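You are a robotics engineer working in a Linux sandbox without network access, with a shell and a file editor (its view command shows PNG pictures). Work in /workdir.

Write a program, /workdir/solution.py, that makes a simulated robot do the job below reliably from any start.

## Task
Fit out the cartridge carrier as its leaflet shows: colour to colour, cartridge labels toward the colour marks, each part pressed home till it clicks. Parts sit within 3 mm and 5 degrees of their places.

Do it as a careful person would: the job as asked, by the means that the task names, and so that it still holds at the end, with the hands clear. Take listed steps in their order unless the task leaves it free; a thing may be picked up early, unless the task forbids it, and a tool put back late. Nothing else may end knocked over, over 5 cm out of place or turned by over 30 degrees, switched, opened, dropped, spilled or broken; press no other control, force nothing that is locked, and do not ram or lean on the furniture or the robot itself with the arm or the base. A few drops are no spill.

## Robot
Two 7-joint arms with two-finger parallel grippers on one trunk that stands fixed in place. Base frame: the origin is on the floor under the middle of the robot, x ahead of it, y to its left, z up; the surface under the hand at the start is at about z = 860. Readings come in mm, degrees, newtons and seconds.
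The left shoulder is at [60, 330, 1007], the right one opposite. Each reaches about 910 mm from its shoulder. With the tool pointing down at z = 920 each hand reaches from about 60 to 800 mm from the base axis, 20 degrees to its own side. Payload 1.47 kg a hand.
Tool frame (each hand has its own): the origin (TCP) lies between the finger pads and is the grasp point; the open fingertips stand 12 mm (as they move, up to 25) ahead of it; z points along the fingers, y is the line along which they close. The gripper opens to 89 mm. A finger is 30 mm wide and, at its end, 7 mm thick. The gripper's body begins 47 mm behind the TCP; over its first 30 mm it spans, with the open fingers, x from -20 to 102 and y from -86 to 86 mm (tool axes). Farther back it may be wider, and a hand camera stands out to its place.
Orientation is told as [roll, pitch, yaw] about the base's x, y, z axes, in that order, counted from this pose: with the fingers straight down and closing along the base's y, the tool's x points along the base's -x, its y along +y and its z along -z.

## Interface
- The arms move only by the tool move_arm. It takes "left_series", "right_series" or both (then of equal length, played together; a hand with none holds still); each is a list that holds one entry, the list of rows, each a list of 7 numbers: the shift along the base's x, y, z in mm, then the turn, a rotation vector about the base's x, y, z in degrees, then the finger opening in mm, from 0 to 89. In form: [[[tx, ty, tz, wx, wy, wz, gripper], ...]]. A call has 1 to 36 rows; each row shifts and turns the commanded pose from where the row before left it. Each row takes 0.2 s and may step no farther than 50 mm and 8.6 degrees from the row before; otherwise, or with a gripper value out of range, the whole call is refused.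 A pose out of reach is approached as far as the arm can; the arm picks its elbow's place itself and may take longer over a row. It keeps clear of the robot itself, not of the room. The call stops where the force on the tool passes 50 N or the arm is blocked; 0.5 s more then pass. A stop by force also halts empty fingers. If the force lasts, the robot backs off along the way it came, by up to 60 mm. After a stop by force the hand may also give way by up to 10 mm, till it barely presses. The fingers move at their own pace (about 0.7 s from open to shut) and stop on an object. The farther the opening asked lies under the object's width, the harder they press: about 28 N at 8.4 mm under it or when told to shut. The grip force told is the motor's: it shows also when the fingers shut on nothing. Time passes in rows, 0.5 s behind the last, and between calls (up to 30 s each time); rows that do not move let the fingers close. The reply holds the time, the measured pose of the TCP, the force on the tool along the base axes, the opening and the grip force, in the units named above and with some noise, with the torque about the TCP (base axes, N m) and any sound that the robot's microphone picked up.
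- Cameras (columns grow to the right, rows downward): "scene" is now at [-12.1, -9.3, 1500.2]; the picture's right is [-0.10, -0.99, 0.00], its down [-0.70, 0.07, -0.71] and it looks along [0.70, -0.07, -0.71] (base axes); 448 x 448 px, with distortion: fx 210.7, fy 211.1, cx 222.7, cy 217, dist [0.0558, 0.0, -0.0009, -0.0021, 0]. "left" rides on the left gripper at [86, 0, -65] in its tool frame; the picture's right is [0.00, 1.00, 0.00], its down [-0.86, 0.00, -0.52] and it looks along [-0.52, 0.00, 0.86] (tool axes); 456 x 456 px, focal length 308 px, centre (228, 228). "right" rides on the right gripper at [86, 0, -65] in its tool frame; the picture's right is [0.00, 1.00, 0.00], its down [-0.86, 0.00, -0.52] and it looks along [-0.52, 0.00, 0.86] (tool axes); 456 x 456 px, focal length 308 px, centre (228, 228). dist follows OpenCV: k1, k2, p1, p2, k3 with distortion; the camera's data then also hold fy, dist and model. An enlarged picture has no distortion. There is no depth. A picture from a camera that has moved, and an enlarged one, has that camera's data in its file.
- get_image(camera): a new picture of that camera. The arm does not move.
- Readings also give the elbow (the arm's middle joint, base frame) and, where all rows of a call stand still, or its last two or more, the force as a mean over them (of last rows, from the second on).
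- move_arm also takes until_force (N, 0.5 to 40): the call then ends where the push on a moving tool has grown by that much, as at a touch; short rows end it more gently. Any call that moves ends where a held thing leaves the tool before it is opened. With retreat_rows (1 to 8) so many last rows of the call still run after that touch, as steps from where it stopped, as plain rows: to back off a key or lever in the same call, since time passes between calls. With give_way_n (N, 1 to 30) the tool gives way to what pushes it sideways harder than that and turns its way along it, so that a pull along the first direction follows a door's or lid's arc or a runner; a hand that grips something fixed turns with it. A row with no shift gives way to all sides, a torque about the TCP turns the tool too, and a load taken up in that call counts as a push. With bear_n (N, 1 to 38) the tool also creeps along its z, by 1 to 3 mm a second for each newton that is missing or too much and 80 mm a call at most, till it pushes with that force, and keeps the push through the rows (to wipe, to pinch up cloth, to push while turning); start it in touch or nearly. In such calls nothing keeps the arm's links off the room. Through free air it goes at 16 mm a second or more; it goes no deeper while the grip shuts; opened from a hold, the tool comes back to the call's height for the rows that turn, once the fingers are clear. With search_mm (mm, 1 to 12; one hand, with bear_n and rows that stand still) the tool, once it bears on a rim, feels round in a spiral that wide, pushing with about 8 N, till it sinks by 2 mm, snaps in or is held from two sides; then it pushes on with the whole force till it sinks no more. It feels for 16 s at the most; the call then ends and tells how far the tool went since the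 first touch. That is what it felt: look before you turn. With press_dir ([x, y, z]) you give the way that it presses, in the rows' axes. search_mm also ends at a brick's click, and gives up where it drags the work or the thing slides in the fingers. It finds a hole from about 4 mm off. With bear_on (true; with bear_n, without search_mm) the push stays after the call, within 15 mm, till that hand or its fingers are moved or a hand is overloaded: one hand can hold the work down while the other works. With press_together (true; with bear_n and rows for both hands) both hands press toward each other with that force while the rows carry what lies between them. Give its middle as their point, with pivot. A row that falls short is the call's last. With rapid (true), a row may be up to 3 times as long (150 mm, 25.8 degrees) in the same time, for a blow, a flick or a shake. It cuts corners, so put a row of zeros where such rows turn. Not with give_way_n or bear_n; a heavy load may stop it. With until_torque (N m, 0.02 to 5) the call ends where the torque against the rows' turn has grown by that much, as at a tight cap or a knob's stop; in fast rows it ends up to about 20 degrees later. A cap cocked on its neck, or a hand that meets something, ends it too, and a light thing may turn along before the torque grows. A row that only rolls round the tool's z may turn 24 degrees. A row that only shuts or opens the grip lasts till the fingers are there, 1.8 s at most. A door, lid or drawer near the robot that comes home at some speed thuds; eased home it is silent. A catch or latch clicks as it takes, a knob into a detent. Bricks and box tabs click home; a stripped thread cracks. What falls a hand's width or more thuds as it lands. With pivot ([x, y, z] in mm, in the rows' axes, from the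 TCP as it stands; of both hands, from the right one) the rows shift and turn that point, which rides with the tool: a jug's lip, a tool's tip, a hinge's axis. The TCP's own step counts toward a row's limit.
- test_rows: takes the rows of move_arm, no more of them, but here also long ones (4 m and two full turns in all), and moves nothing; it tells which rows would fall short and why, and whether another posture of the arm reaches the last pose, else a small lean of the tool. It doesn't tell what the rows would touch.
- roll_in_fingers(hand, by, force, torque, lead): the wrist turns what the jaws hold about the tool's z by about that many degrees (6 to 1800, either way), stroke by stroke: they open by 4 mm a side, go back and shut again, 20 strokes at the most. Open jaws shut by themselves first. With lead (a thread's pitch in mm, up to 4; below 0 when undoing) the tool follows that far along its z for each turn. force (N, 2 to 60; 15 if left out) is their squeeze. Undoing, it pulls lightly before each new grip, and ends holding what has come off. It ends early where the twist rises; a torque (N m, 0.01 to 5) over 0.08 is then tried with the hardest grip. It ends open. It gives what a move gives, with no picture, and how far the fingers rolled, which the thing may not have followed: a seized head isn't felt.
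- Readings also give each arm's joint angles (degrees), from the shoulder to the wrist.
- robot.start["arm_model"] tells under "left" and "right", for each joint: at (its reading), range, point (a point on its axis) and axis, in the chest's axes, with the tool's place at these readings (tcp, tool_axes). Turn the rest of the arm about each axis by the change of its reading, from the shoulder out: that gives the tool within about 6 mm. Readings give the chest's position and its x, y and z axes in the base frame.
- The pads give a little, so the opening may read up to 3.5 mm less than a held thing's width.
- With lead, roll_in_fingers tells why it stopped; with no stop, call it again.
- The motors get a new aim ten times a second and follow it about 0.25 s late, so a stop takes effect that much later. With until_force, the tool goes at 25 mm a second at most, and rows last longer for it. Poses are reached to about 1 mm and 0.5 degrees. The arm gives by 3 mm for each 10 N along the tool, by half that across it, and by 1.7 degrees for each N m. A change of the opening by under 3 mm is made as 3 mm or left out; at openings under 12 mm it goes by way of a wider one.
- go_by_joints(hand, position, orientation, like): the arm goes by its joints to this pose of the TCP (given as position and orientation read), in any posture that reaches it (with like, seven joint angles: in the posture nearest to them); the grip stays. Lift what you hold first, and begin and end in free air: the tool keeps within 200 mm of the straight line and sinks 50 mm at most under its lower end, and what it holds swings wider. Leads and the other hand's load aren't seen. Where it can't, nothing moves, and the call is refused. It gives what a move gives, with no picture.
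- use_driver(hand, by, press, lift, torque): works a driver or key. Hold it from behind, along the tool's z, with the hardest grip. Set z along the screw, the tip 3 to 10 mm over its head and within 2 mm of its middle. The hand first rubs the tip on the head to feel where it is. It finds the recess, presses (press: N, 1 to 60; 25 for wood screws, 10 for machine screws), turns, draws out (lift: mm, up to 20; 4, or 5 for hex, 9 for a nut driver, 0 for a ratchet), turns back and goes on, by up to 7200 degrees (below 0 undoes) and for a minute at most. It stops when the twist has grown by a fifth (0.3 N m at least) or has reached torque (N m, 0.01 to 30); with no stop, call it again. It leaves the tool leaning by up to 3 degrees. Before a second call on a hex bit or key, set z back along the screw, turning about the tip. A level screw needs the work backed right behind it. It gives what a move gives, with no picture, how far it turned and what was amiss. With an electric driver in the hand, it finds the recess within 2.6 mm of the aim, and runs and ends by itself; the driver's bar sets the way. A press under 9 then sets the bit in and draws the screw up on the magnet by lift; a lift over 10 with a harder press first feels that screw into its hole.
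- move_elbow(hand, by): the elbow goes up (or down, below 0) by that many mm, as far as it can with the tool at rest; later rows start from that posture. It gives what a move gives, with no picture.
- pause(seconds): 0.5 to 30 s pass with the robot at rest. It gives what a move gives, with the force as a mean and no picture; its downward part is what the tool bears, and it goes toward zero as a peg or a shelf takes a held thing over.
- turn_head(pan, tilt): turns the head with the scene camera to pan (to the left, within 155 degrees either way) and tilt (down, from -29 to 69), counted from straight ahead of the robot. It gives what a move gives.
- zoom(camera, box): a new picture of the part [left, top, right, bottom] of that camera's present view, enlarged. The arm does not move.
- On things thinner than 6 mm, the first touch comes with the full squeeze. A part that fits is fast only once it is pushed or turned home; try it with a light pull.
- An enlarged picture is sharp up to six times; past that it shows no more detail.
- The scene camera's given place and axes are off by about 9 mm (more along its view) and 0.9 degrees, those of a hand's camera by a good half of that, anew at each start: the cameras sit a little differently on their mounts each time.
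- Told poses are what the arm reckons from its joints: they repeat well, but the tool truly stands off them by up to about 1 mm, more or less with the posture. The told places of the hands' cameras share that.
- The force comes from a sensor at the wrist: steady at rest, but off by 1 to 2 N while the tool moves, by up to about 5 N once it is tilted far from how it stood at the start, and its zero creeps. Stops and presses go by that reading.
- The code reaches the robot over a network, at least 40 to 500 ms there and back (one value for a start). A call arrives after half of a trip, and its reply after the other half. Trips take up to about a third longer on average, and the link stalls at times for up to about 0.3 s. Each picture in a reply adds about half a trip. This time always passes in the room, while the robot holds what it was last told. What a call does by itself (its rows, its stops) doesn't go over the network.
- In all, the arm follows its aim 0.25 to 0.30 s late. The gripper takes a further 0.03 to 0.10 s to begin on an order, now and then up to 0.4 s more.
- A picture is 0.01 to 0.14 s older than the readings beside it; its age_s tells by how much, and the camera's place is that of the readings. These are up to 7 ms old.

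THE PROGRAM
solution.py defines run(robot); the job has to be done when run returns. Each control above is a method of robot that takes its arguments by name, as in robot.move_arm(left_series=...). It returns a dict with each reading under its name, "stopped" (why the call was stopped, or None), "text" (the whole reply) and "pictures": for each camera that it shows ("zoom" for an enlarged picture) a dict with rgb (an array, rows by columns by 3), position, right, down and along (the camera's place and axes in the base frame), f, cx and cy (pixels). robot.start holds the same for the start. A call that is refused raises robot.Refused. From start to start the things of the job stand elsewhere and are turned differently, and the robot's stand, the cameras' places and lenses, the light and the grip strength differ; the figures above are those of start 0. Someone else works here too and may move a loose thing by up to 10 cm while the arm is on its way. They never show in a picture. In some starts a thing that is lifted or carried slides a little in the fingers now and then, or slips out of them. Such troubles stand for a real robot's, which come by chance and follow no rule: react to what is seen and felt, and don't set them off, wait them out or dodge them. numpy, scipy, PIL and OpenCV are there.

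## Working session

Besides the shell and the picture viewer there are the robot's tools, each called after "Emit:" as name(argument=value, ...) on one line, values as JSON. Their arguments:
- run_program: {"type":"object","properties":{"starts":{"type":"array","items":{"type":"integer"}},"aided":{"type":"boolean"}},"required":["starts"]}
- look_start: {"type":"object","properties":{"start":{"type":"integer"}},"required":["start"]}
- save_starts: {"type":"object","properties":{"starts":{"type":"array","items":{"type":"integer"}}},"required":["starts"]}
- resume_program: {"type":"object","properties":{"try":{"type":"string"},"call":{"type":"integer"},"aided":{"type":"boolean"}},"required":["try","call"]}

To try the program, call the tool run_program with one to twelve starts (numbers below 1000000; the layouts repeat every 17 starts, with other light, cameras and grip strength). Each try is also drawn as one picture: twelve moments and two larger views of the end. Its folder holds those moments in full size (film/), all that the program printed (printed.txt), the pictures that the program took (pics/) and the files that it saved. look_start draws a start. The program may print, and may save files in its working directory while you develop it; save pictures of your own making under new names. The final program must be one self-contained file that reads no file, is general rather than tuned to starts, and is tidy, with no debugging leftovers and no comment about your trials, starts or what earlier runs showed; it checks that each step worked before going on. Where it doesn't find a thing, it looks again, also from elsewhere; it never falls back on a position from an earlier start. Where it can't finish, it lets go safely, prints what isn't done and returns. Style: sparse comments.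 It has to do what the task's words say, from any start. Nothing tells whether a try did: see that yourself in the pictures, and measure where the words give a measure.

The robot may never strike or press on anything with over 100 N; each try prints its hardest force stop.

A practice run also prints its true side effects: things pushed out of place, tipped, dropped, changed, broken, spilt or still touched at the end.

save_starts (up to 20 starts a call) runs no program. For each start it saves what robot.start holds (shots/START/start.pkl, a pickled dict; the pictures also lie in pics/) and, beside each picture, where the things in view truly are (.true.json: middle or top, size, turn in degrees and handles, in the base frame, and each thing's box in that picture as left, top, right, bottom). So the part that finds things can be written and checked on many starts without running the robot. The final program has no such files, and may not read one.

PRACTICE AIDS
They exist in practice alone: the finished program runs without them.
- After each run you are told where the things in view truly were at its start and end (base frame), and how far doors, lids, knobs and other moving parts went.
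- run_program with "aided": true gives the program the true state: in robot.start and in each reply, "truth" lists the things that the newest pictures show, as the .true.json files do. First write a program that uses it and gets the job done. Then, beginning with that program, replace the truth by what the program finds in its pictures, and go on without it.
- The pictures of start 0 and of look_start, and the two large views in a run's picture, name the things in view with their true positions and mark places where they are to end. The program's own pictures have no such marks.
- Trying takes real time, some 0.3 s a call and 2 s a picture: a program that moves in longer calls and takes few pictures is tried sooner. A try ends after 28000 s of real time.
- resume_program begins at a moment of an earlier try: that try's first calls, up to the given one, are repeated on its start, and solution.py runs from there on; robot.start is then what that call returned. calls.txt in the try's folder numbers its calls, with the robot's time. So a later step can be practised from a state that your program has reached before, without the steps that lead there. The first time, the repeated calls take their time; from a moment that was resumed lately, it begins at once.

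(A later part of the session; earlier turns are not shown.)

View /workdir/m.png

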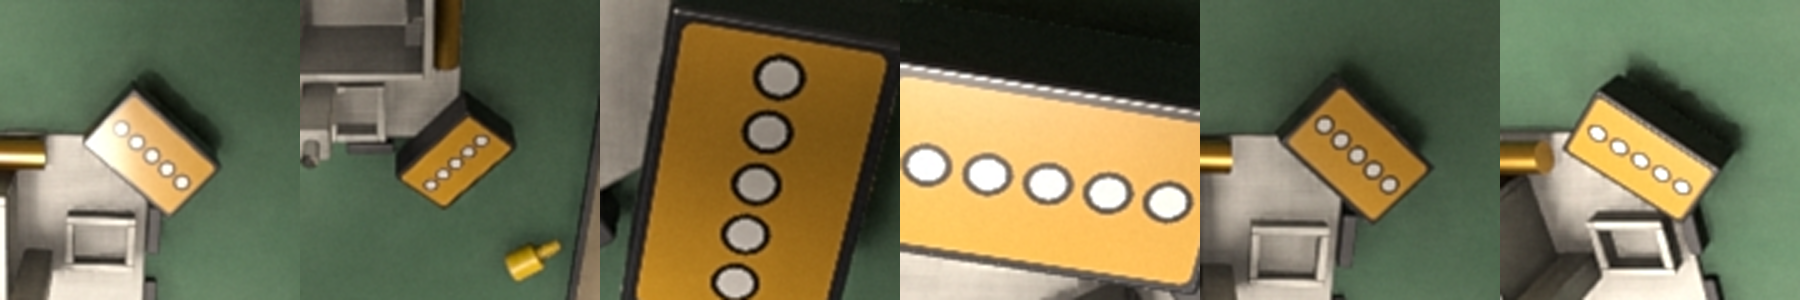

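```bash
cd /workdir; wc -l src/*.py; cat src/10_geom.py src/20_models.py
```

```text
  187 src/10_geom.py
  112 src/20_models.py
  200 src/30_fit.py
  243 src/40_find.py
   91 src/45_bench.py
  154 src/50_arm.py
  255 src/60_plan.py
  327 src/70_job.py
 1569 total
import copy
from functools import cached_property, lru_cache

import cv2
import numpy as np
from scipy.optimize import least_squares
from scipy.spatial import KDTree
from scipy.spatial.transform import Rotation

X, Y, Z = np.eye(3)
DOWN = np.diag([-1.0, 1.0, -1.0])
CORNERS = np.array(list(np.ndindex(2, 2, 2)), bool)


# ---------------------------------------------------------------- geometry

def frame(R=None, p=(0, 0, 0)):
    T = np.eye(4)
    if R is not None:
        T[:3, :3] = R
    T[:3, 3] = p
    return T


def inverse(T):
    return frame(T[:3, :3].T, -T[:3, :3].T @ T[:3, 3])


def apply(T, P):
    return np.asarray(P, float) @ T[:3, :3].T + T[:3, 3]


def turn(axis, degrees=1.0):
    return Rotation.from_rotvec(np.asarray(axis, float) * degrees, degrees=True).as_matrix()


def turn_between(Ra, Rb):
    return Rotation.from_matrix(Rb[:3, :3] @ Ra[:3, :3].T).as_rotvec(degrees=True)


def shifted(T, d):
    return frame(T[:3, :3], T[:3, 3] + d)


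def nudged(T, x):
    """T shifted by x[:3] mm and turned by x[3:] degrees about its own origin, in base axes."""
    return frame(turn(x[3:6]) @ T[:3, :3], T[:3, 3] + x[:3])


def gap(A, B):
    return np.r_[B[:3, 3] - A[:3, 3], turn_between(A, B)]


def norm(v):
    return np.linalg.norm(v, axis=-1)


def unit(v):
    return v / np.maximum(norm(v), 1e-9)[..., None]


def first(pair):
    return pair[0]


def square(xs, ys=None, z=0):
    """A level grid of points, rows along y."""
    return np.stack(np.meshgrid(xs, xs if ys is None else ys, [z]), -1)[:, :, 0]


def tool_axes(yaw=0.0, pitch=0.0, roll=0.0):
    return Rotation.from_euler('xyz', [roll, pitch, yaw], degrees=True).as_matrix() @ DOWN


class Shape:
    """Boxes (x0, x1, y0, y1, z0, z1), upright cones (x, y, z0, z1, r0, r1) and painted rectangles."""

    def __init__(self, boxes=(), cones=(), paint=(), bevel=0.0, step=1.5, pale=False):
        b = np.array(boxes, float).reshape(-1, 3, 2)
        self.lo, self.hi = b.min(2), b.max(2)
        self.cones = np.array(cones, float).reshape(-1, 6)
        self.paint, self.bevel, self.step, self.pale = paint, bevel, step, pale
        ring = np.array([[np.cos(t), np.sin(t), 0] for t in np.arange(12) * np.pi / 6])
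        self.hulls = [np.where(CORNERS, hi, lo) for lo, hi in zip(self.lo, self.hi)]
        self.hulls += [np.r_[[x, y, z0] + r0 * ring, [x, y, z1] + r1 * ring] for x, y, z0, z1, r0, r1 in self.cones]
        self.corners = np.vstack(self.hulls)

    @cached_property
    def skin(self):
        """Points all over the surface."""
        P, step = self.hulls[len(self.lo):], 3 * max(self.step, 1.2)
        for lo, hi in zip(self.lo, self.hi):
            axes = [np.linspace(a, b, int((b - a) / step) + 2) for a, b in zip(lo, hi)]
            grid = np.stack(np.meshgrid(*axes), -1).reshape(-1, 3)
            P.append(grid[((grid == lo) | (grid == hi)).any(1)])
        P = np.vstack(P)
        return P[self.depth(P) > -0.1]

    def depth(self, P):
        """Distance from the surface, below zero inside."""
        q = np.maximum(self.lo - P[:, None], P[:, None] - self.hi)
        d = [norm(np.maximum(q, 0)) + np.minimum(q.max(2), 0)]
        for x, y, z0, z1, r0, r1 in self.cones:
            r = np.interp(P[:, 2], [z0, z1], [r0, r1])
            q = np.c_[norm(P[:, :2] - [x, y]) - r, np.maximum(z0 - P[:, 2], P[:, 2] - z1)]
            d.append((norm(np.maximum(q, 0)) + np.minimum(q.max(1), 0))[:, None])
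        return np.hstack(d).min(1)

    def hides(self, eye, P, grow=-0.05):
        """Which of the points P this shape hides from the eye."""
        D = P - eye
        D[np.abs(D) < 1e-9] = 1e-9
        a, b = (self.lo - grow - eye) / D[:, None], (self.hi + grow - eye) / D[:, None]
        enter, leave = np.minimum(a, b).max(2), np.maximum(a, b).min(2)
        hit = ((enter < leave) & (enter < 1) & (leave > 0)).any(1)
        for x, y, z0, z1, r0, r1 in self.cones:
            o = eye[:2] - [x, y]
            qa, qb = (D[:, :2] ** 2).sum(1), D[:, :2] @ o
            disc = qb ** 2 - qa * (o @ o - (min(r0, r1) + grow) ** 2)
            root = np.sqrt(np.maximum(disc, 0))
            a, b = (z0 - grow - eye[2]) / D[:, 2], (z1 + grow - eye[2]) / D[:, 2]
            enter = np.maximum((-qb - root) / qa, np.minimum(a, b))
            leave = np.minimum((-qb + root) / qa, np.maximum(a, b))
            hit |= (disc > 0) & (enter < leave) & (enter < 1) & (leave > 0)
        return hit

    @cached_property
    def edges(self):
        """Rows of point, direction, the two faces' normals and bevel."""
        rows = []

        def line(a, b, n1, n2, bevel):
            n = max(1, int((norm(b - a) - 1) / self.step))
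            for s in (np.arange(n) + 1) / (n + 1):
                rows.append(np.r_[a + s * (b - a), unit(b - a), n1, n2, bevel])

        for lo, hi in zip(self.lo, self.hi):
            for i, j, m in ((0, 1, 2), (1, 2, 0), (2, 0, 1)):
                for sj, sm in ((-1, -1), (-1, 1), (1, -1), (1, 1)):
                    a = lo.copy()
                    a[j], a[m] = (lo, hi)[sj > 0][j], (lo, hi)[sm > 0][m]
                    n1, n2 = sj * np.eye(3)[j], sm * np.eye(3)[m]
                    line(a, a + (hi - lo) * np.eye(3)[i], n1, n2, self.bevel)
        for x, y, z0, z1, r0, r1 in self.cones:
            for z, r, cap in ((z0, r0, -Z), (z1, r1, Z)):
                for t in np.linspace(0, 2 * np.pi, max(12, int(6.3 * r / self.step)), endpoint=False):
                    out = np.array([np.cos(t), np.sin(t), 0])
                    side = unit(out + Z * (r0 - r1) / (z1 - z0))
                    rows.append(np.r_[[x, y, z] + r * out, np.cross(Z, out), side, cap, 0])
        E = np.array(rows)
        free = [self.depth(E[:, :3] + 0.2 * E[:, i:i + 3] - 0.1 * E[:, j:j + 3]) > 0
                for i, j in ((6, 9), (9, 6))]
        rows = list(E[free[0] & free[1]])
        for corners, n in self.paint:
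            corners = np.array(corners, float)
            for a, b in zip(corners, np.roll(corners, 1, 0)):
                line(a, b, n, n, 0)
        return np.array(rows)

    def outline(self, eye):
        """The edge points seen from the eye: point, direction, outward normal, on the silhouette, of a lit top."""
        E = self.edges
        P, D, n1, n2 = E[:, :3], E[:, 3:6], E[:, 6:9], E[:, 9:12]
        v = unit(eye - P)
        f1, f2 = (n1 * v).sum(1), (n2 * v).sum(1)
        rim = (f1 > 0) != (f2 > 0)
        out = unit(np.cross(D, v))
        out *= np.sign((out * (n1 + n2)).sum(1))[:, None]
        P = P + E[:, 12:13] * (np.where(rim[:, None], out, unit(n1 + n2)) - n1 - n2)
        keep = (np.maximum(f1, f2) > 0.02) & (rim | (np.minimum(f1, f2) > 0.08))
        lit = self.pale & (np.maximum(n1[:, 2], n2[:, 2]) > 0.9)
        out = np.where(rim[:, None], out, (n1 + n2) * [1, 1, 0])
        rows = [np.c_[P, D, out, rim, lit][keep]]
        probe = [(E[:, :3] + 0.05 * (n1 + n2))[keep]]
        for x, y, z0, z1, r0, r1 in self.cones:
            o = eye[:2] - [x, y]
            reach = (r0 + (r1 - r0) * (eye[2] - z0) / (z1 - z0)) / max(norm(o), 1e-6)
            if abs(reach) > 0.97 or z1 - z0 < 2:
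                continue
            s = np.linspace(0, 1, int((z1 - z0) / self.step) + 2)[1:-1, None]
            for side in (-1, 1):
                t = np.arctan2(o[1], o[0]) + side * np.arccos(reach)
                n = np.array([np.cos(t), np.sin(t), 0])
                a, b = [x, y, z0] + r0 * n, [x, y, z1] + r1 * n
                rows.append(np.c_[a + s * (b - a), np.tile(np.r_[unit(b - a), n, 1, 0], (len(s), 1))])
                probe.append(a + s * (b - a) + 0.05 * n)
        return np.vstack(rows)[~self.hides(eye, np.vstack(probe))]


# ---------------------------------------------------------------- the hand, the carrier and the parts

def tip(opening):
    """How far the fingertips stand ahead of the TCP."""
    return np.sqrt(55.0 ** 2 - (opening / 2 - 9) ** 2) - 29.9


def fingers(opening):
    t, y = tip(opening), opening / 2
    parts = [(15, 0, 7, 39, 0), (8, 7, 13.5, 52, 9), (8, 3, 20, 56, 38), (15, 5, 24, 90, 42), (8, 5, 60, 90, 52)]
    return Shape([(-w, w, s * (y + a), s * (y + b), t - z0, t - z1) for s in (-1, 1) for w, a, b, z0, z1 in parts])


def finger_lines(opening):
    """The fingers' outline as the hand's camera sees it, in the form of Shape.outline."""
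    lines = [((15.86, 6.85, -6), (15.86, 6.85, -15), -Y), ((15.65, 2.5, -2.72), (15.65, 6.5, -2.72), -X - Z),
             ((10, 0, -1.82), (-10, 0, -1.82), Y), ((-14.32, 0, -7), (-14.32, 0, -33), Y),
             ((6.2, 8.5, -10.22), (6.2, 12, -10.22), -X - Z), ((8.02, 13.78, -19), (8.02, 13.78, -36), -Y)]
    return np.array([np.r_[(p + [0, opening / 2, tip(opening)]) * m, unit(np.subtract(b, a)) * m, n * m, 1, 1]
                     for m in np.array([[1, 1, 1], [1, -1, 1]]) for a, b, n in lines for p in np.linspace(a, b, 12)])


@lru_cache(100)
def hand(opening):
    """The room that the gripper, its camera and the wrist take up."""
    t, y = tip(opening), opening / 2
    steps = (8.5, 0, 3), (11.5, 3, 7), (14.5, 7, 16), (18.5, 16, 26), (24, 26, 40), (36, 40, 110)
    return Shape([(-15, 15, s * y, s * (y + thick), t - a, t - b) for s in (-1, 1) for thick, a, b in steps]
                 + [(-25, 25, -50, 50, -47, -70), (-38, 38, -50, 50, -70, -110), (-56, -30, -18, 18, -79, -116),
                    (25, 104, -22, 22, -47, -100), (-46, 46, -46, 46, -110, -250)])


def walls(x, y, dx, dy, z0, z1, t=3):
    return [(x - dx - t, x - dx, y - dy - t, y + dy + t, z0, z1), (x + dx, x + dx + t, y - dy - t, y + dy + t, z0, z1),
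            (x - dx, x + dx, y - dy - t, y - dy, z0, z1), (x - dx, x + dx, y + dy, y + dy + t, z0, z1)]


# Carrier axes: from the middle of its underside, x away from the colour marks, y toward the black slot.
SLOTS = {'black': 57, 'grey': 32, 'blue': 11, 'pink': -10, 'yellow': -31}
FLOOR, LEDGE, WALL, POST = 3, 20, 39, 64.5
CARRIER = Shape(
    [(-37, 37, -95, 95, 0, FLOOR)] + walls(-5, 15, 25.5, 55.5, FLOOR, WALL)
    + walls(-5, 15, 14.4, 22.4, FLOOR, 9) + walls(-5, -77, 8.4, 10.4, FLOOR, 12)
    + [(x, x + 6, -40.5, 70.5, FLOOR, LEDGE) for x in (-30.5, 14.5)]
    + [(x, x + 6, y - 1, y + 1, LEDGE, 37.5) for x in (-30.5, 14.5) for y in (-20.5, 0.5, 21.5, 42.5)]
    + [(-23, -11, y - 6, y + 6, FLOOR, POST) for y in (-52, 82)],
    [(-17, y, *c) for y in (-52, 82) for c in ((POST, 73, 3, 3), (73, 74, 3, 2))], bevel=0.4, step=2.0, pale=True)

NEST = Shape([(a * 38, a * 43, b * 81, b * 101, 0, 9) for a in (-1, 1) for b in (-1, 1)]
             + [(x, x + 20, b * 96, b * 101, 0, 9) for x in (-43, -10, 23) for b in (-1, 1)]
             + [(38, 43, -10, 10, 0, 9), (26, 36, -58, 92, FLOOR, 15)])
BOARD, BOARD_SIZE, TABLE_TOP = np.array([-25, 15]), np.array([125, 310]), -6
RIM = Shape(walls(*BOARD, *BOARD_SIZE - 4, 0, 3.5, 4))
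SHELF = Shape([(200, 400, -700, 700, 62, 400)])
SHELF_EDGE = np.linspace([200, -700, 62], [200, 700, 62], 200)

# Parts have the carrier's axes when seated, and their origin in the middle of their underside.
NIPPLE = 13.0
HALF_TURNS = [np.eye(3)] + [turn(a, 180) for a in (X, Y, Z)]


class Part:
    """rests: the ways its body can lie; flips: turns that leave its body's outline as it is."""

    def __init__(self, kind, colour, shape, seat, rests, flips=HALF_TURNS[:1], face=None):
        self.kind, self.colour, self.shape = kind, colour, shape
        self.name = f'{colour} {kind}'
        self.seat, self.rests, self.flips = frame(None, seat), rests, flips
        self.face = face or shape
        self.size = np.ptp(shape.corners, axis=0)
        self.middle = Z * (22 if kind == 'cartridge' else self.size[2] / 2)
        self.small = self.size.max() < 30
        self.T, self.seated, self.doubted, self.was = None, False, None, []

    def centre(self, T=None):
        return apply(self.T if T is None else T, self.middle)


def cartridge(colour):
    t = 13 if colour == 'black' else 9
    body = [(-25, 25, -t, t, 0, 44)]
    shape = Shape(body, [(NIPPLE, 0, 44, 51, 3.5, 3.5), (NIPPLE, 0, 51, 52, 3.5, 2.7)], bevel=0.4)
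    return Part('cartridge', colour, shape, (-5, SLOTS[colour], LEDGE), [turn(X, 90), np.eye(3), turn(Y, 90)],
                HALF_TURNS, Shape(body))


def connector(colour):
    steps = (0, 13, 6.5, 6.5), (13, 14, 6.5, 5.7), (14, 18, 2.1, 2.1), (18, 25, 2.9, 1.8)
    return Part('connector', colour, Shape(cones=[(0, 0, *s) for s in steps], step=0.8),
                (NIPPLE - 5, SLOTS[colour], LEDGE + 44), [turn(X, 94), turn(X, 63), np.eye(3)])


def circle(y, z, r):
    return [(r * np.cos(t), y + r * np.sin(t), z) for t in np.arange(16) * np.pi / 8]


def kit():
    """The parts in the leaflet's order."""
    label = [([(-12.2, -20.3, 16), (12.2, -20.3, 16), (12.2, 20.3, 16), (-12.2, 20.3, 16)], Z)]
    head = Shape([(-14, 14, -22, 22, 0, 16)], paint=label + [(circle(7.5 * i, 16, 2.3), Z) for i in range(-2, 3)], bevel=0.6)
    seams = [([(s * 8, -10, 16), (s * 8, 10, 16)], s * X) for s in (-1, 1)]
    sensor = Shape([(-8, 8, -10, 10, 0, 16), (-8, -2, -10, 10, 16, 24), (2, 8, -10, 10, 16, 24)],
                   paint=seams, bevel=0.4, step=1.0)
    holes = [(circle(y, z, 3.5), Z * np.sign(z - 6)) for y in (-67, 67) for z in (0, 12)]
    bar = Shape([(-7, 7, -76, 76, 0, 12)], paint=holes, bevel=0.4, step=2.5)
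    return ([Part('head', 'amber', head, (-5, 15, FLOOR), [np.eye(3)], face=Shape([(-12.2, 12.2, -20.3, 20.3, 15, 16)])),
             Part('sensor', 'orange', sensor, (-5, -77, FLOOR), [turn(Y, 90), np.eye(3), turn(X, 90)], HALF_TURNS[:2],
                  Shape([(-8, 8, -10, 10, 0, 24)]))]
            + [cartridge(c) for c in SLOTS] + [connector(c) for c in SLOTS]
            + [Part('bar', 'white', bar, (-17, 15, POST), [np.eye(3)], [np.eye(3), turn(Y, 90)])])
```

```bash
cd /workdir; cat src/30_fit.py src/40_find.py
```

```text
# ---------------------------------------------------------------- pictures and edge fitting

CAMERA = frame(np.column_stack([Y, [-0.8563, 0, -0.5165], [-0.5165, 0, 0.8563]]), [86, 0, -65])


class View:
    def __init__(self, picture, hand, mount, opening):
        axes = np.column_stack([picture['right'], picture['down'], picture['along']])
        self.told = frame(Rotation.from_matrix(axes).as_matrix(), picture['position'])
        self.T = self.told @ mount
        self.tool = self.told @ inverse(CAMERA)
        self.hand, self.opening = hand, opening
        self.f, self.c = picture['f'], np.array([picture['cx'], picture['cy']]) - 0.5
        self.rgb = np.asarray(picture['rgb'])
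        self.img = cv2.GaussianBlur(self.rgb.astype(np.float32), (0, 0), 0.8)
        self.colours = None

    def project(self, P):
        d = (P - self.T[:3, 3]) @ self.T[:3, :3]
        return self.c + self.f * d[..., :2] / np.maximum(d[..., 2:], 1.0)

    def on_plane(self, uv, z):
        d = np.concatenate([(uv - self.c) / self.f, np.ones_like(uv[..., :1])], -1) @ self.T[:3, :3].T
        return self.T[:3, 3] + d * (z - self.T[2, 3]) / np.minimum(d[..., 2:], -1e-3)

    def softened(self, pixels):
        return cv2.GaussianBlur(np.log(self.img + 10), (0, 0), pixels)

    def scale(self, p):
        return self.f / max((p - self.T[:3, 3]) @ self.T[:3, 2], 1.0)

    def within(self, uv, edge=3):
        return ((uv > edge) & (uv < np.array(self.rgb.shape[1::-1]) - 1 - edge)).all(-1)

    def clear(self, P, others=()):
        """Which points are in the picture and hidden neither by the fingers nor by the others."""
        ok = self.within(self.project(P))
        for shape, T, grow in [(fingers(self.opening), self.tool, 1.0)] + [(s, T, 0.3) for s, T in others]:
            back = inverse(T)
            ok[ok] = ~shape.hides(apply(back, self.T[:3, 3]), apply(back, P[ok]), grow)
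        return ok

    def outline(self, shape, T, others=()):
        O = shape.outline(apply(inverse(T), self.T[:3, 3]))
        return O[self.clear(apply(T, O[:, :3]), others)]

    def normals(self, O, T):
        """Pixels of the outline points and the picture's normals there, outward at a silhouette."""
        uv = self.project(apply(T, O[:, :3]))
        t = unit(self.project(apply(T, O[:, :3] + 0.1 * O[:, 3:6])) - uv)
        n = np.c_[-t[:, 1], t[:, 0]]
        out = self.project(apply(T, O[:, :3] + 0.1 * O[:, 6:9])) - uv
        return uv, n * np.where((n * out).sum(1) < 0, -1, 1)[:, None]


def sample(img, uv):
    flat = uv.reshape(len(uv), -1, 2).astype(np.float32)
    out = cv2.remap(img, flat, None, cv2.INTER_LINEAR, borderMode=cv2.BORDER_REPLICATE)
    return out.reshape(uv.shape[:-1] + img.shape[2:])


def contrast(view, img, O, T, slides, pixels):
    """For each slide of the outline, how much brighter each of its points is inside than outside, by colour."""
    n = pixels * view.normals(O, T)[1]
    uvs = (view.project(apply(T, O[:, :3]) + slides[i:i + 500, None]) for i in range(0, len(slides), 500))
    return np.concatenate([sample(img, uv - n) - sample(img, uv + n) for uv in uvs])


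def find_edges(view, uv, n, reach, lit):
    """Offsets along n to the picture's edge near each pixel, and how far each is trusted."""
    s = np.arange(-int(reach) - 3, int(reach) + 4)
    line = uv[:, None] + s[:, None] * n[:, None]
    along = n[:, None, ::-1] * [1, -1]
    v = sum(sample(view.img, line + k * along) for k in (-1.5, 0, 1.5)) / 3
    g = v[:, 2:] - v[:, :-2]
    g = norm(g) / 2 * ((g.sum(2) < 0) | (lit[:, None] == 0))
    a, b, c = g[:, :-2], g[:, 1:-1], g[:, 2:]
    s = s[2:-2]
    merit = np.sqrt(b) * np.exp(-(s / (reach + 0.5)) ** 2) * ((b >= a) & (b >= c))
    i = np.arange(len(uv)), merit.argmax(1)
    fine = 0.5 * (a[i] - c[i]) / np.minimum(a[i] - 2 * b[i] + c[i], -1e-6)
    return s[i[1]] + np.clip(fine, -0.5, 0.5), np.clip((b[i] - 1.0) / 4, 0, 1) * (merit[i] > 0)


def edge_rows(view, O, T, reach):
    """Linear equations for nudged(T, x) from the edges found within reach mm, in mm."""
    uv, n = view.normals(O, T)
    k = view.scale(T[:3, 3])
    off, w = find_edges(view, uv, n, max(reach * k, 1.5), O[:, 10])
    P = apply(T, O[:, :3])
    J = np.column_stack([((view.project(P + 0.1 * a) - uv) * n).sum(1) for a in np.eye(3)]) * 10 / k
    J = np.c_[J, np.radians(np.cross(P - T[:3, 3], J))]
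    r = off / k
    return J, r, w / (1 + (r / max(0.4 * reach, 0.6 / k)) ** 2) ** 2


def fit(shape, T, views, sigma, others=(), reaches=(2, 2, 1.2, 0.8, 0.5, 0.5), prior=None, axes=np.eye(3)):
    """Pose that lays the shape's edges on the pictures', and the share of them that is matched.

    sigma: how far the pose may lie from the prior, along and about the given axes."""
    prior = T if prior is None else prior
    W = np.kron(np.eye(2), axes[:3, :3].T) / np.array(sigma, float)[:, None]
    matched = 0.0
    for i, reach in enumerate(reaches):
        if i % 2 == 0:
            seen = [(v, O) for v in views for O in [v.outline(shape, T, others)] if len(O) > 8]
        if not seen:
            return T, 0.0
        J, r, w = map(np.concatenate, zip(*[edge_rows(v, O, T, reach) for v, O in seen]))
        matched = w.mean()
        w = w * 40 * len(seen) / len(w) / 0.1 ** 2
        H = J.T @ (J * w[:, None]) + W.T @ W
        T = nudged(T, np.linalg.solve(H, J.T @ (w * r) - W.T @ W @ gap(prior, T)))
    return T, matched


def register(shape, T, view, reach, others=()):
    """Fit of a large shape that may be off by reach mm: first slid, scaled and rolled across the picture."""
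    O = view.outline(shape, T, others)
    if len(O) < 40:
        return T, 0.0
    O = O[::len(O) // 200 + 1]
    pitch = min(reach / 10, 2.2)
    pixels = max(pitch * view.scale(T[:3, 3]), 1)
    img, ray, tries = view.softened(0.5 * pixels).mean(2), unit(T[:3, 3] - view.T[:3, 3]), []
    slides = square(np.arange(-reach, reach + 0.1, pitch)).reshape(-1, 3) @ view.T[:3, :3].T
    for far in np.linspace(-1, 1, 3) * min(reach, 12):
        for roll in np.linspace(-1, 1, 3) * min(reach / 12, 2.5):
            U = nudged(T, np.r_[far * ray, roll * ray])
            step = contrast(view, img, O, U, slides, 0.8 * pixels)
            score = np.clip(np.where(O[:, 10] > 0, step, np.abs(step)), -0.15, 0.3).mean(1)
            tries.append((score.max(), shifted(U, slides[score.argmax()])))
    fits = [fit(shape, U, [view], [8, 8, 8, 1, 1, 1], others, (2.5, 2.5, 1.5, 1.5, 1, 0.7, 0.6, 0.6))
            for _, U in sorted(tries, key=first, reverse=True)[:3]]
    return max(fits, key=lambda t: t[1])


def sight_held(shape, held, view):
    """A part's pose in the jaws, whose pads let it slide and turn, and the share of its edges that is matched."""
    tool, pivot = view.tool, (tip(view.opening) - 5) * Z
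    k = view.scale(apply(tool, pivot))
    img, usual, tries = view.softened(0.35 * k), len(view.outline(shape, tool @ held)), []
    slides = square(np.arange(-10, 10.1, 0.8)).reshape(-1, 3) @ tool[:3, [0, 2, 1]].T
    for angle in range(-30, 31, 3):
        T = tool @ frame(turn(Y, angle), pivot - turn(Y, angle) @ pivot) @ held
        O = view.outline(shape, T)
        if len(O) > 0.7 * usual:
            edge = norm(contrast(view, img, O[::len(O) // 150 + 1], T, slides, 0.5 * k))
            score = np.minimum(edge / 0.3, 1).mean(1) - norm(slides) / 100 - abs(angle) / 300
            tries.append((score.max(), shifted(T, slides[score.argmax()])))
    fits = []
    for T in [tool @ held] + [T for _, T in sorted(tries, key=first, reverse=True)[:4]]:
        T, share = fit(shape, T, [view], [1, 0.3, 1, 0.3, 3, 0.3], (), (1.2, 1.2, 0.8, 0.8, 0.5, 0.4), axes=tool)
        share *= min(len(view.outline(shape, T)) / max(usual, 1), 1)
        off = gap(held, inverse(tool) @ T)
        fits.append((share - norm(off[:3]) / 100 - norm(off[3:]) / 300, T))
    share, T = max(fits, key=first)
    # One picture tells distance poorly, so only a clear change of it counts.
    middle = shape.corners.mean(0)
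    ray = unit(apply(T, middle) - view.T[:3, 3])
    farther = (apply(T, middle) - apply(tool @ held, middle)) @ ray
    return share, inverse(tool) @ shifted(T, -np.clip(farther, -1, 2.5) * ray)


def sight_fingers(view):
    """The share of the fingers' outline that is matched, and the middle of their tips in the camera's own axes."""
    O, img, tries, fits = finger_lines(view.opening), view.softened(2).mean(2), [], []
    aside = square(np.arange(-18, 18, 0.8)).reshape(-1, 3) @ view.T[:3, :3].T
    for far in range(-30, 31, 3):
        T = view.T @ frame(None, far * Z) @ inverse(CAMERA)
        score = np.clip(contrast(view, img, O, T, aside, 3), -0.3, 0.5).mean(1)
        tries.append((score.max(), shifted(T, aside[score.argmax()])))
    for _, T in sorted(tries, key=first, reverse=True)[:5]:
        for reach in (2, 1.5, 1.5, 1, 0.7, 0.5, 0.5):
            J, r, w = edge_rows(view, O, T, reach)
            J = J[:, :3]
            T = shifted(T, np.linalg.solve(J.T @ (J * w[:, None]) + 0.02 * np.eye(3), J.T @ (w * r)))
        fits.append((w.mean(), apply(inverse(view.T) @ T, 12 * Z)))
    return max(fits, key=first)


def calibrate(sightings, carrier, tips):
    """The hand cameras' true mounts, the carrier's pose, and the hands of the sightings that agree with it.

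    sightings: (view, the carrier as fitted in it); tips: for each hand, the fingertips as its camera sees them."""

    def mounts(x):
        return {'left': nudged(np.eye(4), x[6:12]), 'right': nudged(np.eye(4), x[12:])}

    def misfit(x):
        T, M = nudged(carrier, x), mounts(x)
        r = [gap(T, v.told @ M[v.hand] @ inverse(v.T) @ seen) / np.repeat([0.5, 0.2], 3) for v, seen in sightings]
        r += [(apply(CAMERA @ M[name], p) - 12 * Z) / [0.3, 0.3, 0.5] for name, p in tips.items()]
        return np.r_[np.concatenate(r), T[2, :2] / 0.001, x[6:] / np.tile(np.repeat([3.5, 0.4], 3), 2)]

    best = least_squares(misfit, np.zeros(18), loss='soft_l1')
    agreeing = [v.hand for i, (v, _) in enumerate(sightings) if norm(best.fun[6 * i:6 * i + 6]) < 12]
    return mounts(best.x), nudged(carrier, best.x), agreeing


# ---------------------------------------------------------------- finding the parts

MAT_TINT, TABLE_TINT = np.float32([-0.267, -0.163]), np.float32([0.07, -0.13])
HUES = {'pink': (332, 26, 0.35), 'blue': (210, 22, 0.35), 'yellow': (60, 17, 0.42), 'amber': (40, 10, 0.42),
        'orange': (14, 14, 0.45)}


def off_board(P):
    """How far points, in the carrier's axes, lie outside the board."""
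    return (np.abs(P[..., :2] - BOARD) - BOARD_SIZE).max(-1)


def apart(tints, tint):
    return np.hypot(tints[..., 0] - tint[0], tints[..., 1] - tint[1])


def blot(mask, view, shape, T, value=0):
    for hull in shape.hulls:
        P = apply(T, hull)
        if ((P - view.T[:3, 3]) @ view.T[:3, 2]).min() > 5:
            cv2.fillConvexPoly(mask, cv2.convexHull(np.int32(view.project(P) * 4)), value, shift=2)
    return mask


class Colours:
    """A picture with its colour cast and shading taken out, by way of the mat and the table."""

    def __init__(self, view, carrier):
        size = view.rgb.shape[:2]
        uv = np.stack(np.meshgrid(np.arange(0, size[1], 2), np.arange(0, size[0], 2)), -1) + 0.5
        spots = [apply(inverse(carrier), view.on_plane(uv, carrier[2, 3] + z)) for z in (TABLE_TOP, 3.5)]
        low, high = (cv2.resize(np.float32(off_board(P)), size[::-1]) for P in spots)
        mat, table = np.maximum(low, high) < -5, np.minimum(low, high) > 1.5
        self.rim = ~(mat | table)
        self.open = cv2.resize(np.uint8(spots[0][..., 0] < 235), size[::-1])
        for shape, T in ((fingers(view.opening), view.tool), (CARRIER, carrier), (NEST, carrier)):
            blot(self.open, view, shape, T)
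        log = np.log(view.img + 8)
        tint = log[..., ::2] - log[..., 1:2]
        off = tint - np.where(mat[..., None], MAT_TINT, TABLE_TINT)
        cast = np.zeros(2, np.float32)
        for limit in (0.3, 0.15, 0.08):
            ground = (self.open > 0) & ~self.rim & (apart(off, cast) < limit) & (view.img[..., 1] > 20)
            if ground.sum() > 300:
                cast = np.median(off[ground][::7], 0)
        tint -= cast
        spread = 20 * view.scale(view.on_plane(np.array(size[::-1]) / 2, carrier[2, 3])) / 8
        lit = np.dstack([view.img[..., 1] / np.where(mat, 1, 1.33), np.ones(size)]) * (ground[..., None] + 1e-4)
        lit = cv2.GaussianBlur(cv2.resize(lit, None, fx=1 / 8, fy=1 / 8, interpolation=cv2.INTER_AREA), (0, 0), spread)
        self.tone = np.float32(view.img[..., 1] / cv2.resize(lit[..., 0] / lit[..., 1] + 1, size[::-1]))
        self.hsv = cv2.cvtColor(np.float32(view.img / np.exp([cast[0], 0, cast[1]])), cv2.COLOR_RGB2HSV)
        plain = apart(tint, (0, 0))
        like_ground = np.minimum(apart(tint, MAT_TINT), apart(tint, TABLE_TINT) + 0.1 * (high < -20))
        self.neutral = np.minimum((like_ground - plain) / 0.09, (0.22 - plain) / 0.06)
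        self.neutral[view.img.min(2) > 235] = 1
        self.cloth = (tint[..., 0] < -0.25) & (np.abs(tint[..., 1] + 0.08) < 0.22) & (np.minimum(low, high) > 8)
        self.glare = (self.tone > 1.55) & (self.hsv[..., 1] < 0.45)
        self.maps = {}

    def like(self, colour):
        """From 1 where the picture has this colour to -1 where it has not."""
        if colour not in self.maps:
            h, s, v = np.moveaxis(self.hsv, 2, 0)
            dark = np.minimum((0.55 - self.tone) / 0.15, (0.3 * v + 8 - s * v) / 4)
            if colour in HUES:
                hue, width, least = HUES[colour]
                least = least * np.clip(1.5 - 0.45 * self.tone, 0.55, 1)
                m = np.minimum((width - np.abs((h - hue + 180) % 360 - 180)) / 3, (s - least) / 0.08)
                m = np.minimum(m, (v - 12) / 10)
            else:
                dim = np.minimum(dark, 0.7) if colour == 'black' else np.minimum((0.7 - self.tone) / 0.15, 0)
                m = np.maximum(self.neutral, dim)
            if colour == 'white':
                bright = np.minimum((self.tone - 1.5) / 0.25, np.maximum(self.neutral + 0.7, self.tone - 1.9))
                m = np.maximum(bright, np.minimum(np.maximum(m, 1.6 - 2 * self.tone), 0.15))
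            self.maps[colour] = np.int8(np.clip(m, -1, 1) * 100)
        return self.maps[colour] * np.float32(0.01)

    def known(self, colour, view, others):
        """Where the picture can tell whether there is a loose thing of this colour."""
        mask = self.open * (~self.rim if colour in ('black', 'grey') else True)
        for shape, T in others:
            blot(mask, view, shape, T)
        mask = cv2.erode(mask, np.ones((3, 3), np.uint8)).astype(np.float32)
        return mask * ~(self.glare & (self.like(colour) < 0)) if colour in HUES else mask


def stencil(hulls, half, ring):
    """Weights that sum a colour inside an outline and in a ring round it."""
    fine = np.zeros((6 * half + 3,) * 2, np.uint8)
    for uv in hulls:
        cv2.fillConvexPoly(fine, cv2.convexHull(np.int32(((uv + half) * 3 + 1) * 4)), 255, shift=2)
    inside = cv2.resize(fine, (2 * half + 1,) * 2, interpolation=cv2.INTER_AREA).astype(np.float32)
    around = cv2.dilate(inside, cv2.getStructuringElement(cv2.MORPH_ELLIPSE, (2 * ring + 1,) * 2)) - inside
    return inside / max(inside.sum(), 1), around / max(around.sum(), 1)


def sight_board(view, height):
    """How well the green board shows in the head camera's picture, and its pose."""
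    res, half = 6, 62
    grid = square(np.arange(-50, 1250, res), np.arange(-800, 800, res), height)
    uv = view.project(grid)
    tint = sample(np.log(view.img[..., ::2] + 8) - np.log(view.img[..., 1:2] + 8), uv)
    table = np.median(tint[view.within(uv) & (norm(grid - [480, 0, height]) < 420) & (grid[..., 0] > 240)], 0)
    green = np.clip(2 - apart(tint - table, MAT_TINT - TABLE_TINT) / 0.1, 0, 1) * view.within(uv)
    found = []
    for yaw in range(-90, 90, 2):
        corners = np.where(CORNERS[::2, :2], 1, -1) * BOARD_SIZE @ turn(Z, yaw)[:2, :2].T
        inside, around = stencil([corners / res], half, 4)
        _, score, _, at = cv2.minMaxLoc(cv2.matchTemplate(np.float32(green), inside - around, cv2.TM_CCORR))
        found.append((score, frame(turn(Z, yaw), grid[at[1] + half, at[0] + half])))
    return max(found, key=first)


class Finder:
    """Seeks one part in a few pictures, among the other things that are known to be there."""

    def __init__(self, part, views, others):
        self.part, self.views, self.others = part, views, others
        self.known = [v.colours.known(part.colour, v, others) for v in views]
        self.like = [v.colours.like(part.colour) * k for v, k in zip(views, self.known)]

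    def glimpses(self, level):
        """Places and radii of the patches of colour that may be the part, the likeliest first."""
        a, b, c = np.sort(self.part.size)
        usual, found = b * c * (0.75 if self.part.kind == 'connector' else 1.1), []
        for v, like in zip(self.views, self.like):
            mask = cv2.morphologyEx(np.uint8(like > 0.25), cv2.MORPH_OPEN, np.ones((3, 3), np.uint8))
            _, _, stats, centres = cv2.connectedComponentsWithStats(mask)
            for (_, _, w, h, area), uv in zip(stats[1:], centres[1:]):
                p = v.on_plane(uv, level + a / 2)
                k = v.scale(p)
                if 0.12 < area / k ** 2 / usual < 9 and k > 0.4:
                    found.append((abs(np.log(area / k ** 2 / usual)), p, np.clip(max(w, h) / k / 2, 0.5 * c, 70)))
        places = []
        for _, p, radius in sorted(found, key=lambda t: t[0]):
            if all(norm(p - q) > 0.7 * r for q, r in places):
                places.append((p, radius))
        return places[:8]

    def match(self, near, radius, levels):
        """Resting poses whose outlines best cover the part's colour within radius of near."""
        part = self.part
        res = 0.8 if part.small else 1.6
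        reach, half = int(radius / res), int((0.62 * norm(part.size) + 5) / res)
        steps = np.arange(-reach - half, reach + half + 1) * res
        grid = square(steps)
        pitch = 3 if part.kind == 'bar' else 15 if part.small else 10
        found = []
        for level, rest in [(z, R) for z in levels for R in part.rests]:
            origin = np.r_[near[:2], level - ((part.shape.corners - part.middle) @ rest[2]).min()]
            patches, weight = [], 0.25
            for v, known, like in zip(self.views, self.known, self.like):
                uv = v.project(origin + grid)
                k, m = (sample(img, uv) * v.within(uv) for img in (known, like))
                patches.append((v.T[:3, 3] - origin, m, np.maximum(m, 0)))
                weight = weight + np.abs(cv2.blur(k, (half, half))[half:-half, half:-half]) ** 0.5
            for yaw in range(0, 180 if part.kind != 'connector' else 360 if rest[2, 2] < 0.9 else 1, pitch):
                R = turn(Z, yaw) @ rest
                solids = [(h - part.middle) @ R.T for h in part.face.hulls]
                total = 0
                for eye, m, positive in patches:
                    flat = [(eye[:2] + (P - eye)[:, :2] * eye[2] / (eye[2] - P[:, 2:])) / res for P in solids]
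                    inside, around = stencil(flat, half, 3)
                    total = total + (cv2.matchTemplate(m, inside, cv2.TM_CCORR)
                                     - cv2.matchTemplate(positive, around, cv2.TM_CCORR))
                _, score, _, at = cv2.minMaxLoc(total / weight)
                found.append((score, frame(R, origin + np.r_[(np.array(at) - reach) * res, 0] - R @ part.middle)))
        return sorted(found, key=first, reverse=True)

    def cover(self, T):
        """How well the part's colour fills its outline at this pose and keeps within it."""
        part, total, weight, tones = self.part, 0.0, 0.25, []
        for v, known, like in zip(self.views, self.known, self.like):
            inside = blot(np.zeros(known.shape, np.uint8), v, part.face, T, 1)
            ring = 2 * int((2.4 if part.small else 4.8) * v.scale(T[:3, 3]) + 0.5) + 1
            around, inside = cv2.dilate(inside, np.ones((ring, ring), np.uint8)) > inside, inside > 0
            if inside.any() and around.any():
                share, seen = v.within(v.project(apply(T, part.face.corners))).mean(), known[inside].mean()
                total += share * (like[inside].mean() - np.maximum(like[around], 0).mean())
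                weight += share * seen ** 0.5
                if share * seen > 0.3:
                    tones.append(np.percentile(v.colours.tone[inside & (known > 0)], 65))
        # Black and grey differ in brightness, judged where they glare least.
        wrong = {'black': 1, 'grey': -1}.get(part.colour, 0) * np.log(min(tones, default=0.78) / 0.78)
        return total / weight - (np.clip(wrong + 0.15, 0, 0.6) if part.colour in ('black', 'grey') else 0)

    def detail(self, T):
        """Evidence from edges, nipple and holes, which tells a part from its flipped twin."""
        part, total = self.part, 0.0
        for v in self.views:
            O = v.outline(part.shape, T, self.others)
            if len(O):
                total += (edge_rows(v, O, T, 0.7)[2] - 0.3).sum() / len(part.shape.edges) * 2
            if part.kind == 'cartridge':
                P = apply(T, [[NIPPLE, 0, z] for z in (47, 49, 51)])
                P += 3.6 * unit(v.T[:3, 3] - P)
                uv = v.project(P[v.clear(P, [(part.face, T), *self.others])])[:, None]
                if len(uv):
                    pale = np.minimum(sample(v.colours.like('grey'), uv), sample(v.colours.tone, uv) * 2 - 2)
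                    total += 0.05 * (pale.clip(-1, 1) + sample(v.colours.like('white'), uv)).sum()
            if part.kind == 'bar':
                P = part.centre(T) + 6 * Z + np.outer([-67, 67], T[:3, 1])
                uv = v.project(P[v.clear(P, self.others)])[:, None]
                if len(uv):
                    total += 0.2 * (0.6 - sample(v.colours.like('white'), uv)).sum() * np.sign(abs(T[2, 2]) - 0.7)
        return total / len(self.views)

    def snap(self, T):
        """The pose slid and turned on the ground to where its edges show best."""
        part, middle, tries = self.part, self.part.centre(T), []
        reach = 2 if part.small else 5
        slides = square(np.linspace(-reach, reach, 9)).reshape(-1, 3)
        seen = [(v, O[::len(O) // 120 + 1], k, v.softened(0.5 * k)) for v in self.views
                for O, k in [(v.outline(part.shape, T, self.others), v.scale(middle) * reach / 5)] if len(O) > 8]
        for yaw in np.linspace(-1, 1, 11) * min(500 / part.size.max(), 15):
            U = frame(turn(Z, yaw), middle - turn(Z, yaw) @ middle) @ T
            edges = [np.minimum(norm(contrast(v, img, O, U, slides, 0.8 * k)) / 0.4, 1).mean(1) for v, O, k, img in seen]
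            score = sum(edges) / len(self.views) - norm(slides) / reach / 30 - abs(yaw) / 500
            tries.append((score.max(), shifted(U, slides[score.argmax()])))
        return max(tries, key=first)[1]

    def settle(self, T):
        part, paired, T = self.part, len(self.views) > 1, self.snap(T)
        sigma = [3, 3, 2, 4, 4, 6] if paired else [3, 3, 0.3, 1, 1, 6]
        T = fit(part.shape, T, self.views, sigma, self.others, (2.5, 2.5, 1.5, 1.5, 0.8, 0.8))[0]
        twins = [T @ frame(R, part.middle - R @ part.middle) for R in part.flips]
        detail, T = max(((self.detail(U), U) for U in twins), key=first)
        T = fit(part.shape, T, self.views, sigma, self.others, (1, 1, 0.6, 0.5))[0]
        return self.cover(T) + 0.8 * detail, T

    def recognise(self, near, radius, levels):
        """The part's best pose near a place, with a score that is over 0.5 for a good match."""
        part, guesses = self.part, []
        for score, T in self.match(near, radius, levels):
            along = (T[:3, :3] * np.array([U[:3, :3] for _, U in guesses]).reshape(-1, 3, 3)).sum(1)
            alike = along[:, 2] > 0.85 if part.kind == 'connector' else np.abs(along).min(1) > 0.9
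            alike = [a and norm(part.centre(T) - part.centre(U)) < 8 for a, (_, U) in zip(alike, guesses)]
            if score > 0.1 and len(guesses) < 4 and not any(alike) and (not guesses or score > guesses[0][0] - 0.2):
                guesses.append((score, T))
        return max((self.settle(T) for _, T in guesses), key=first, default=(-1.0, None))
```

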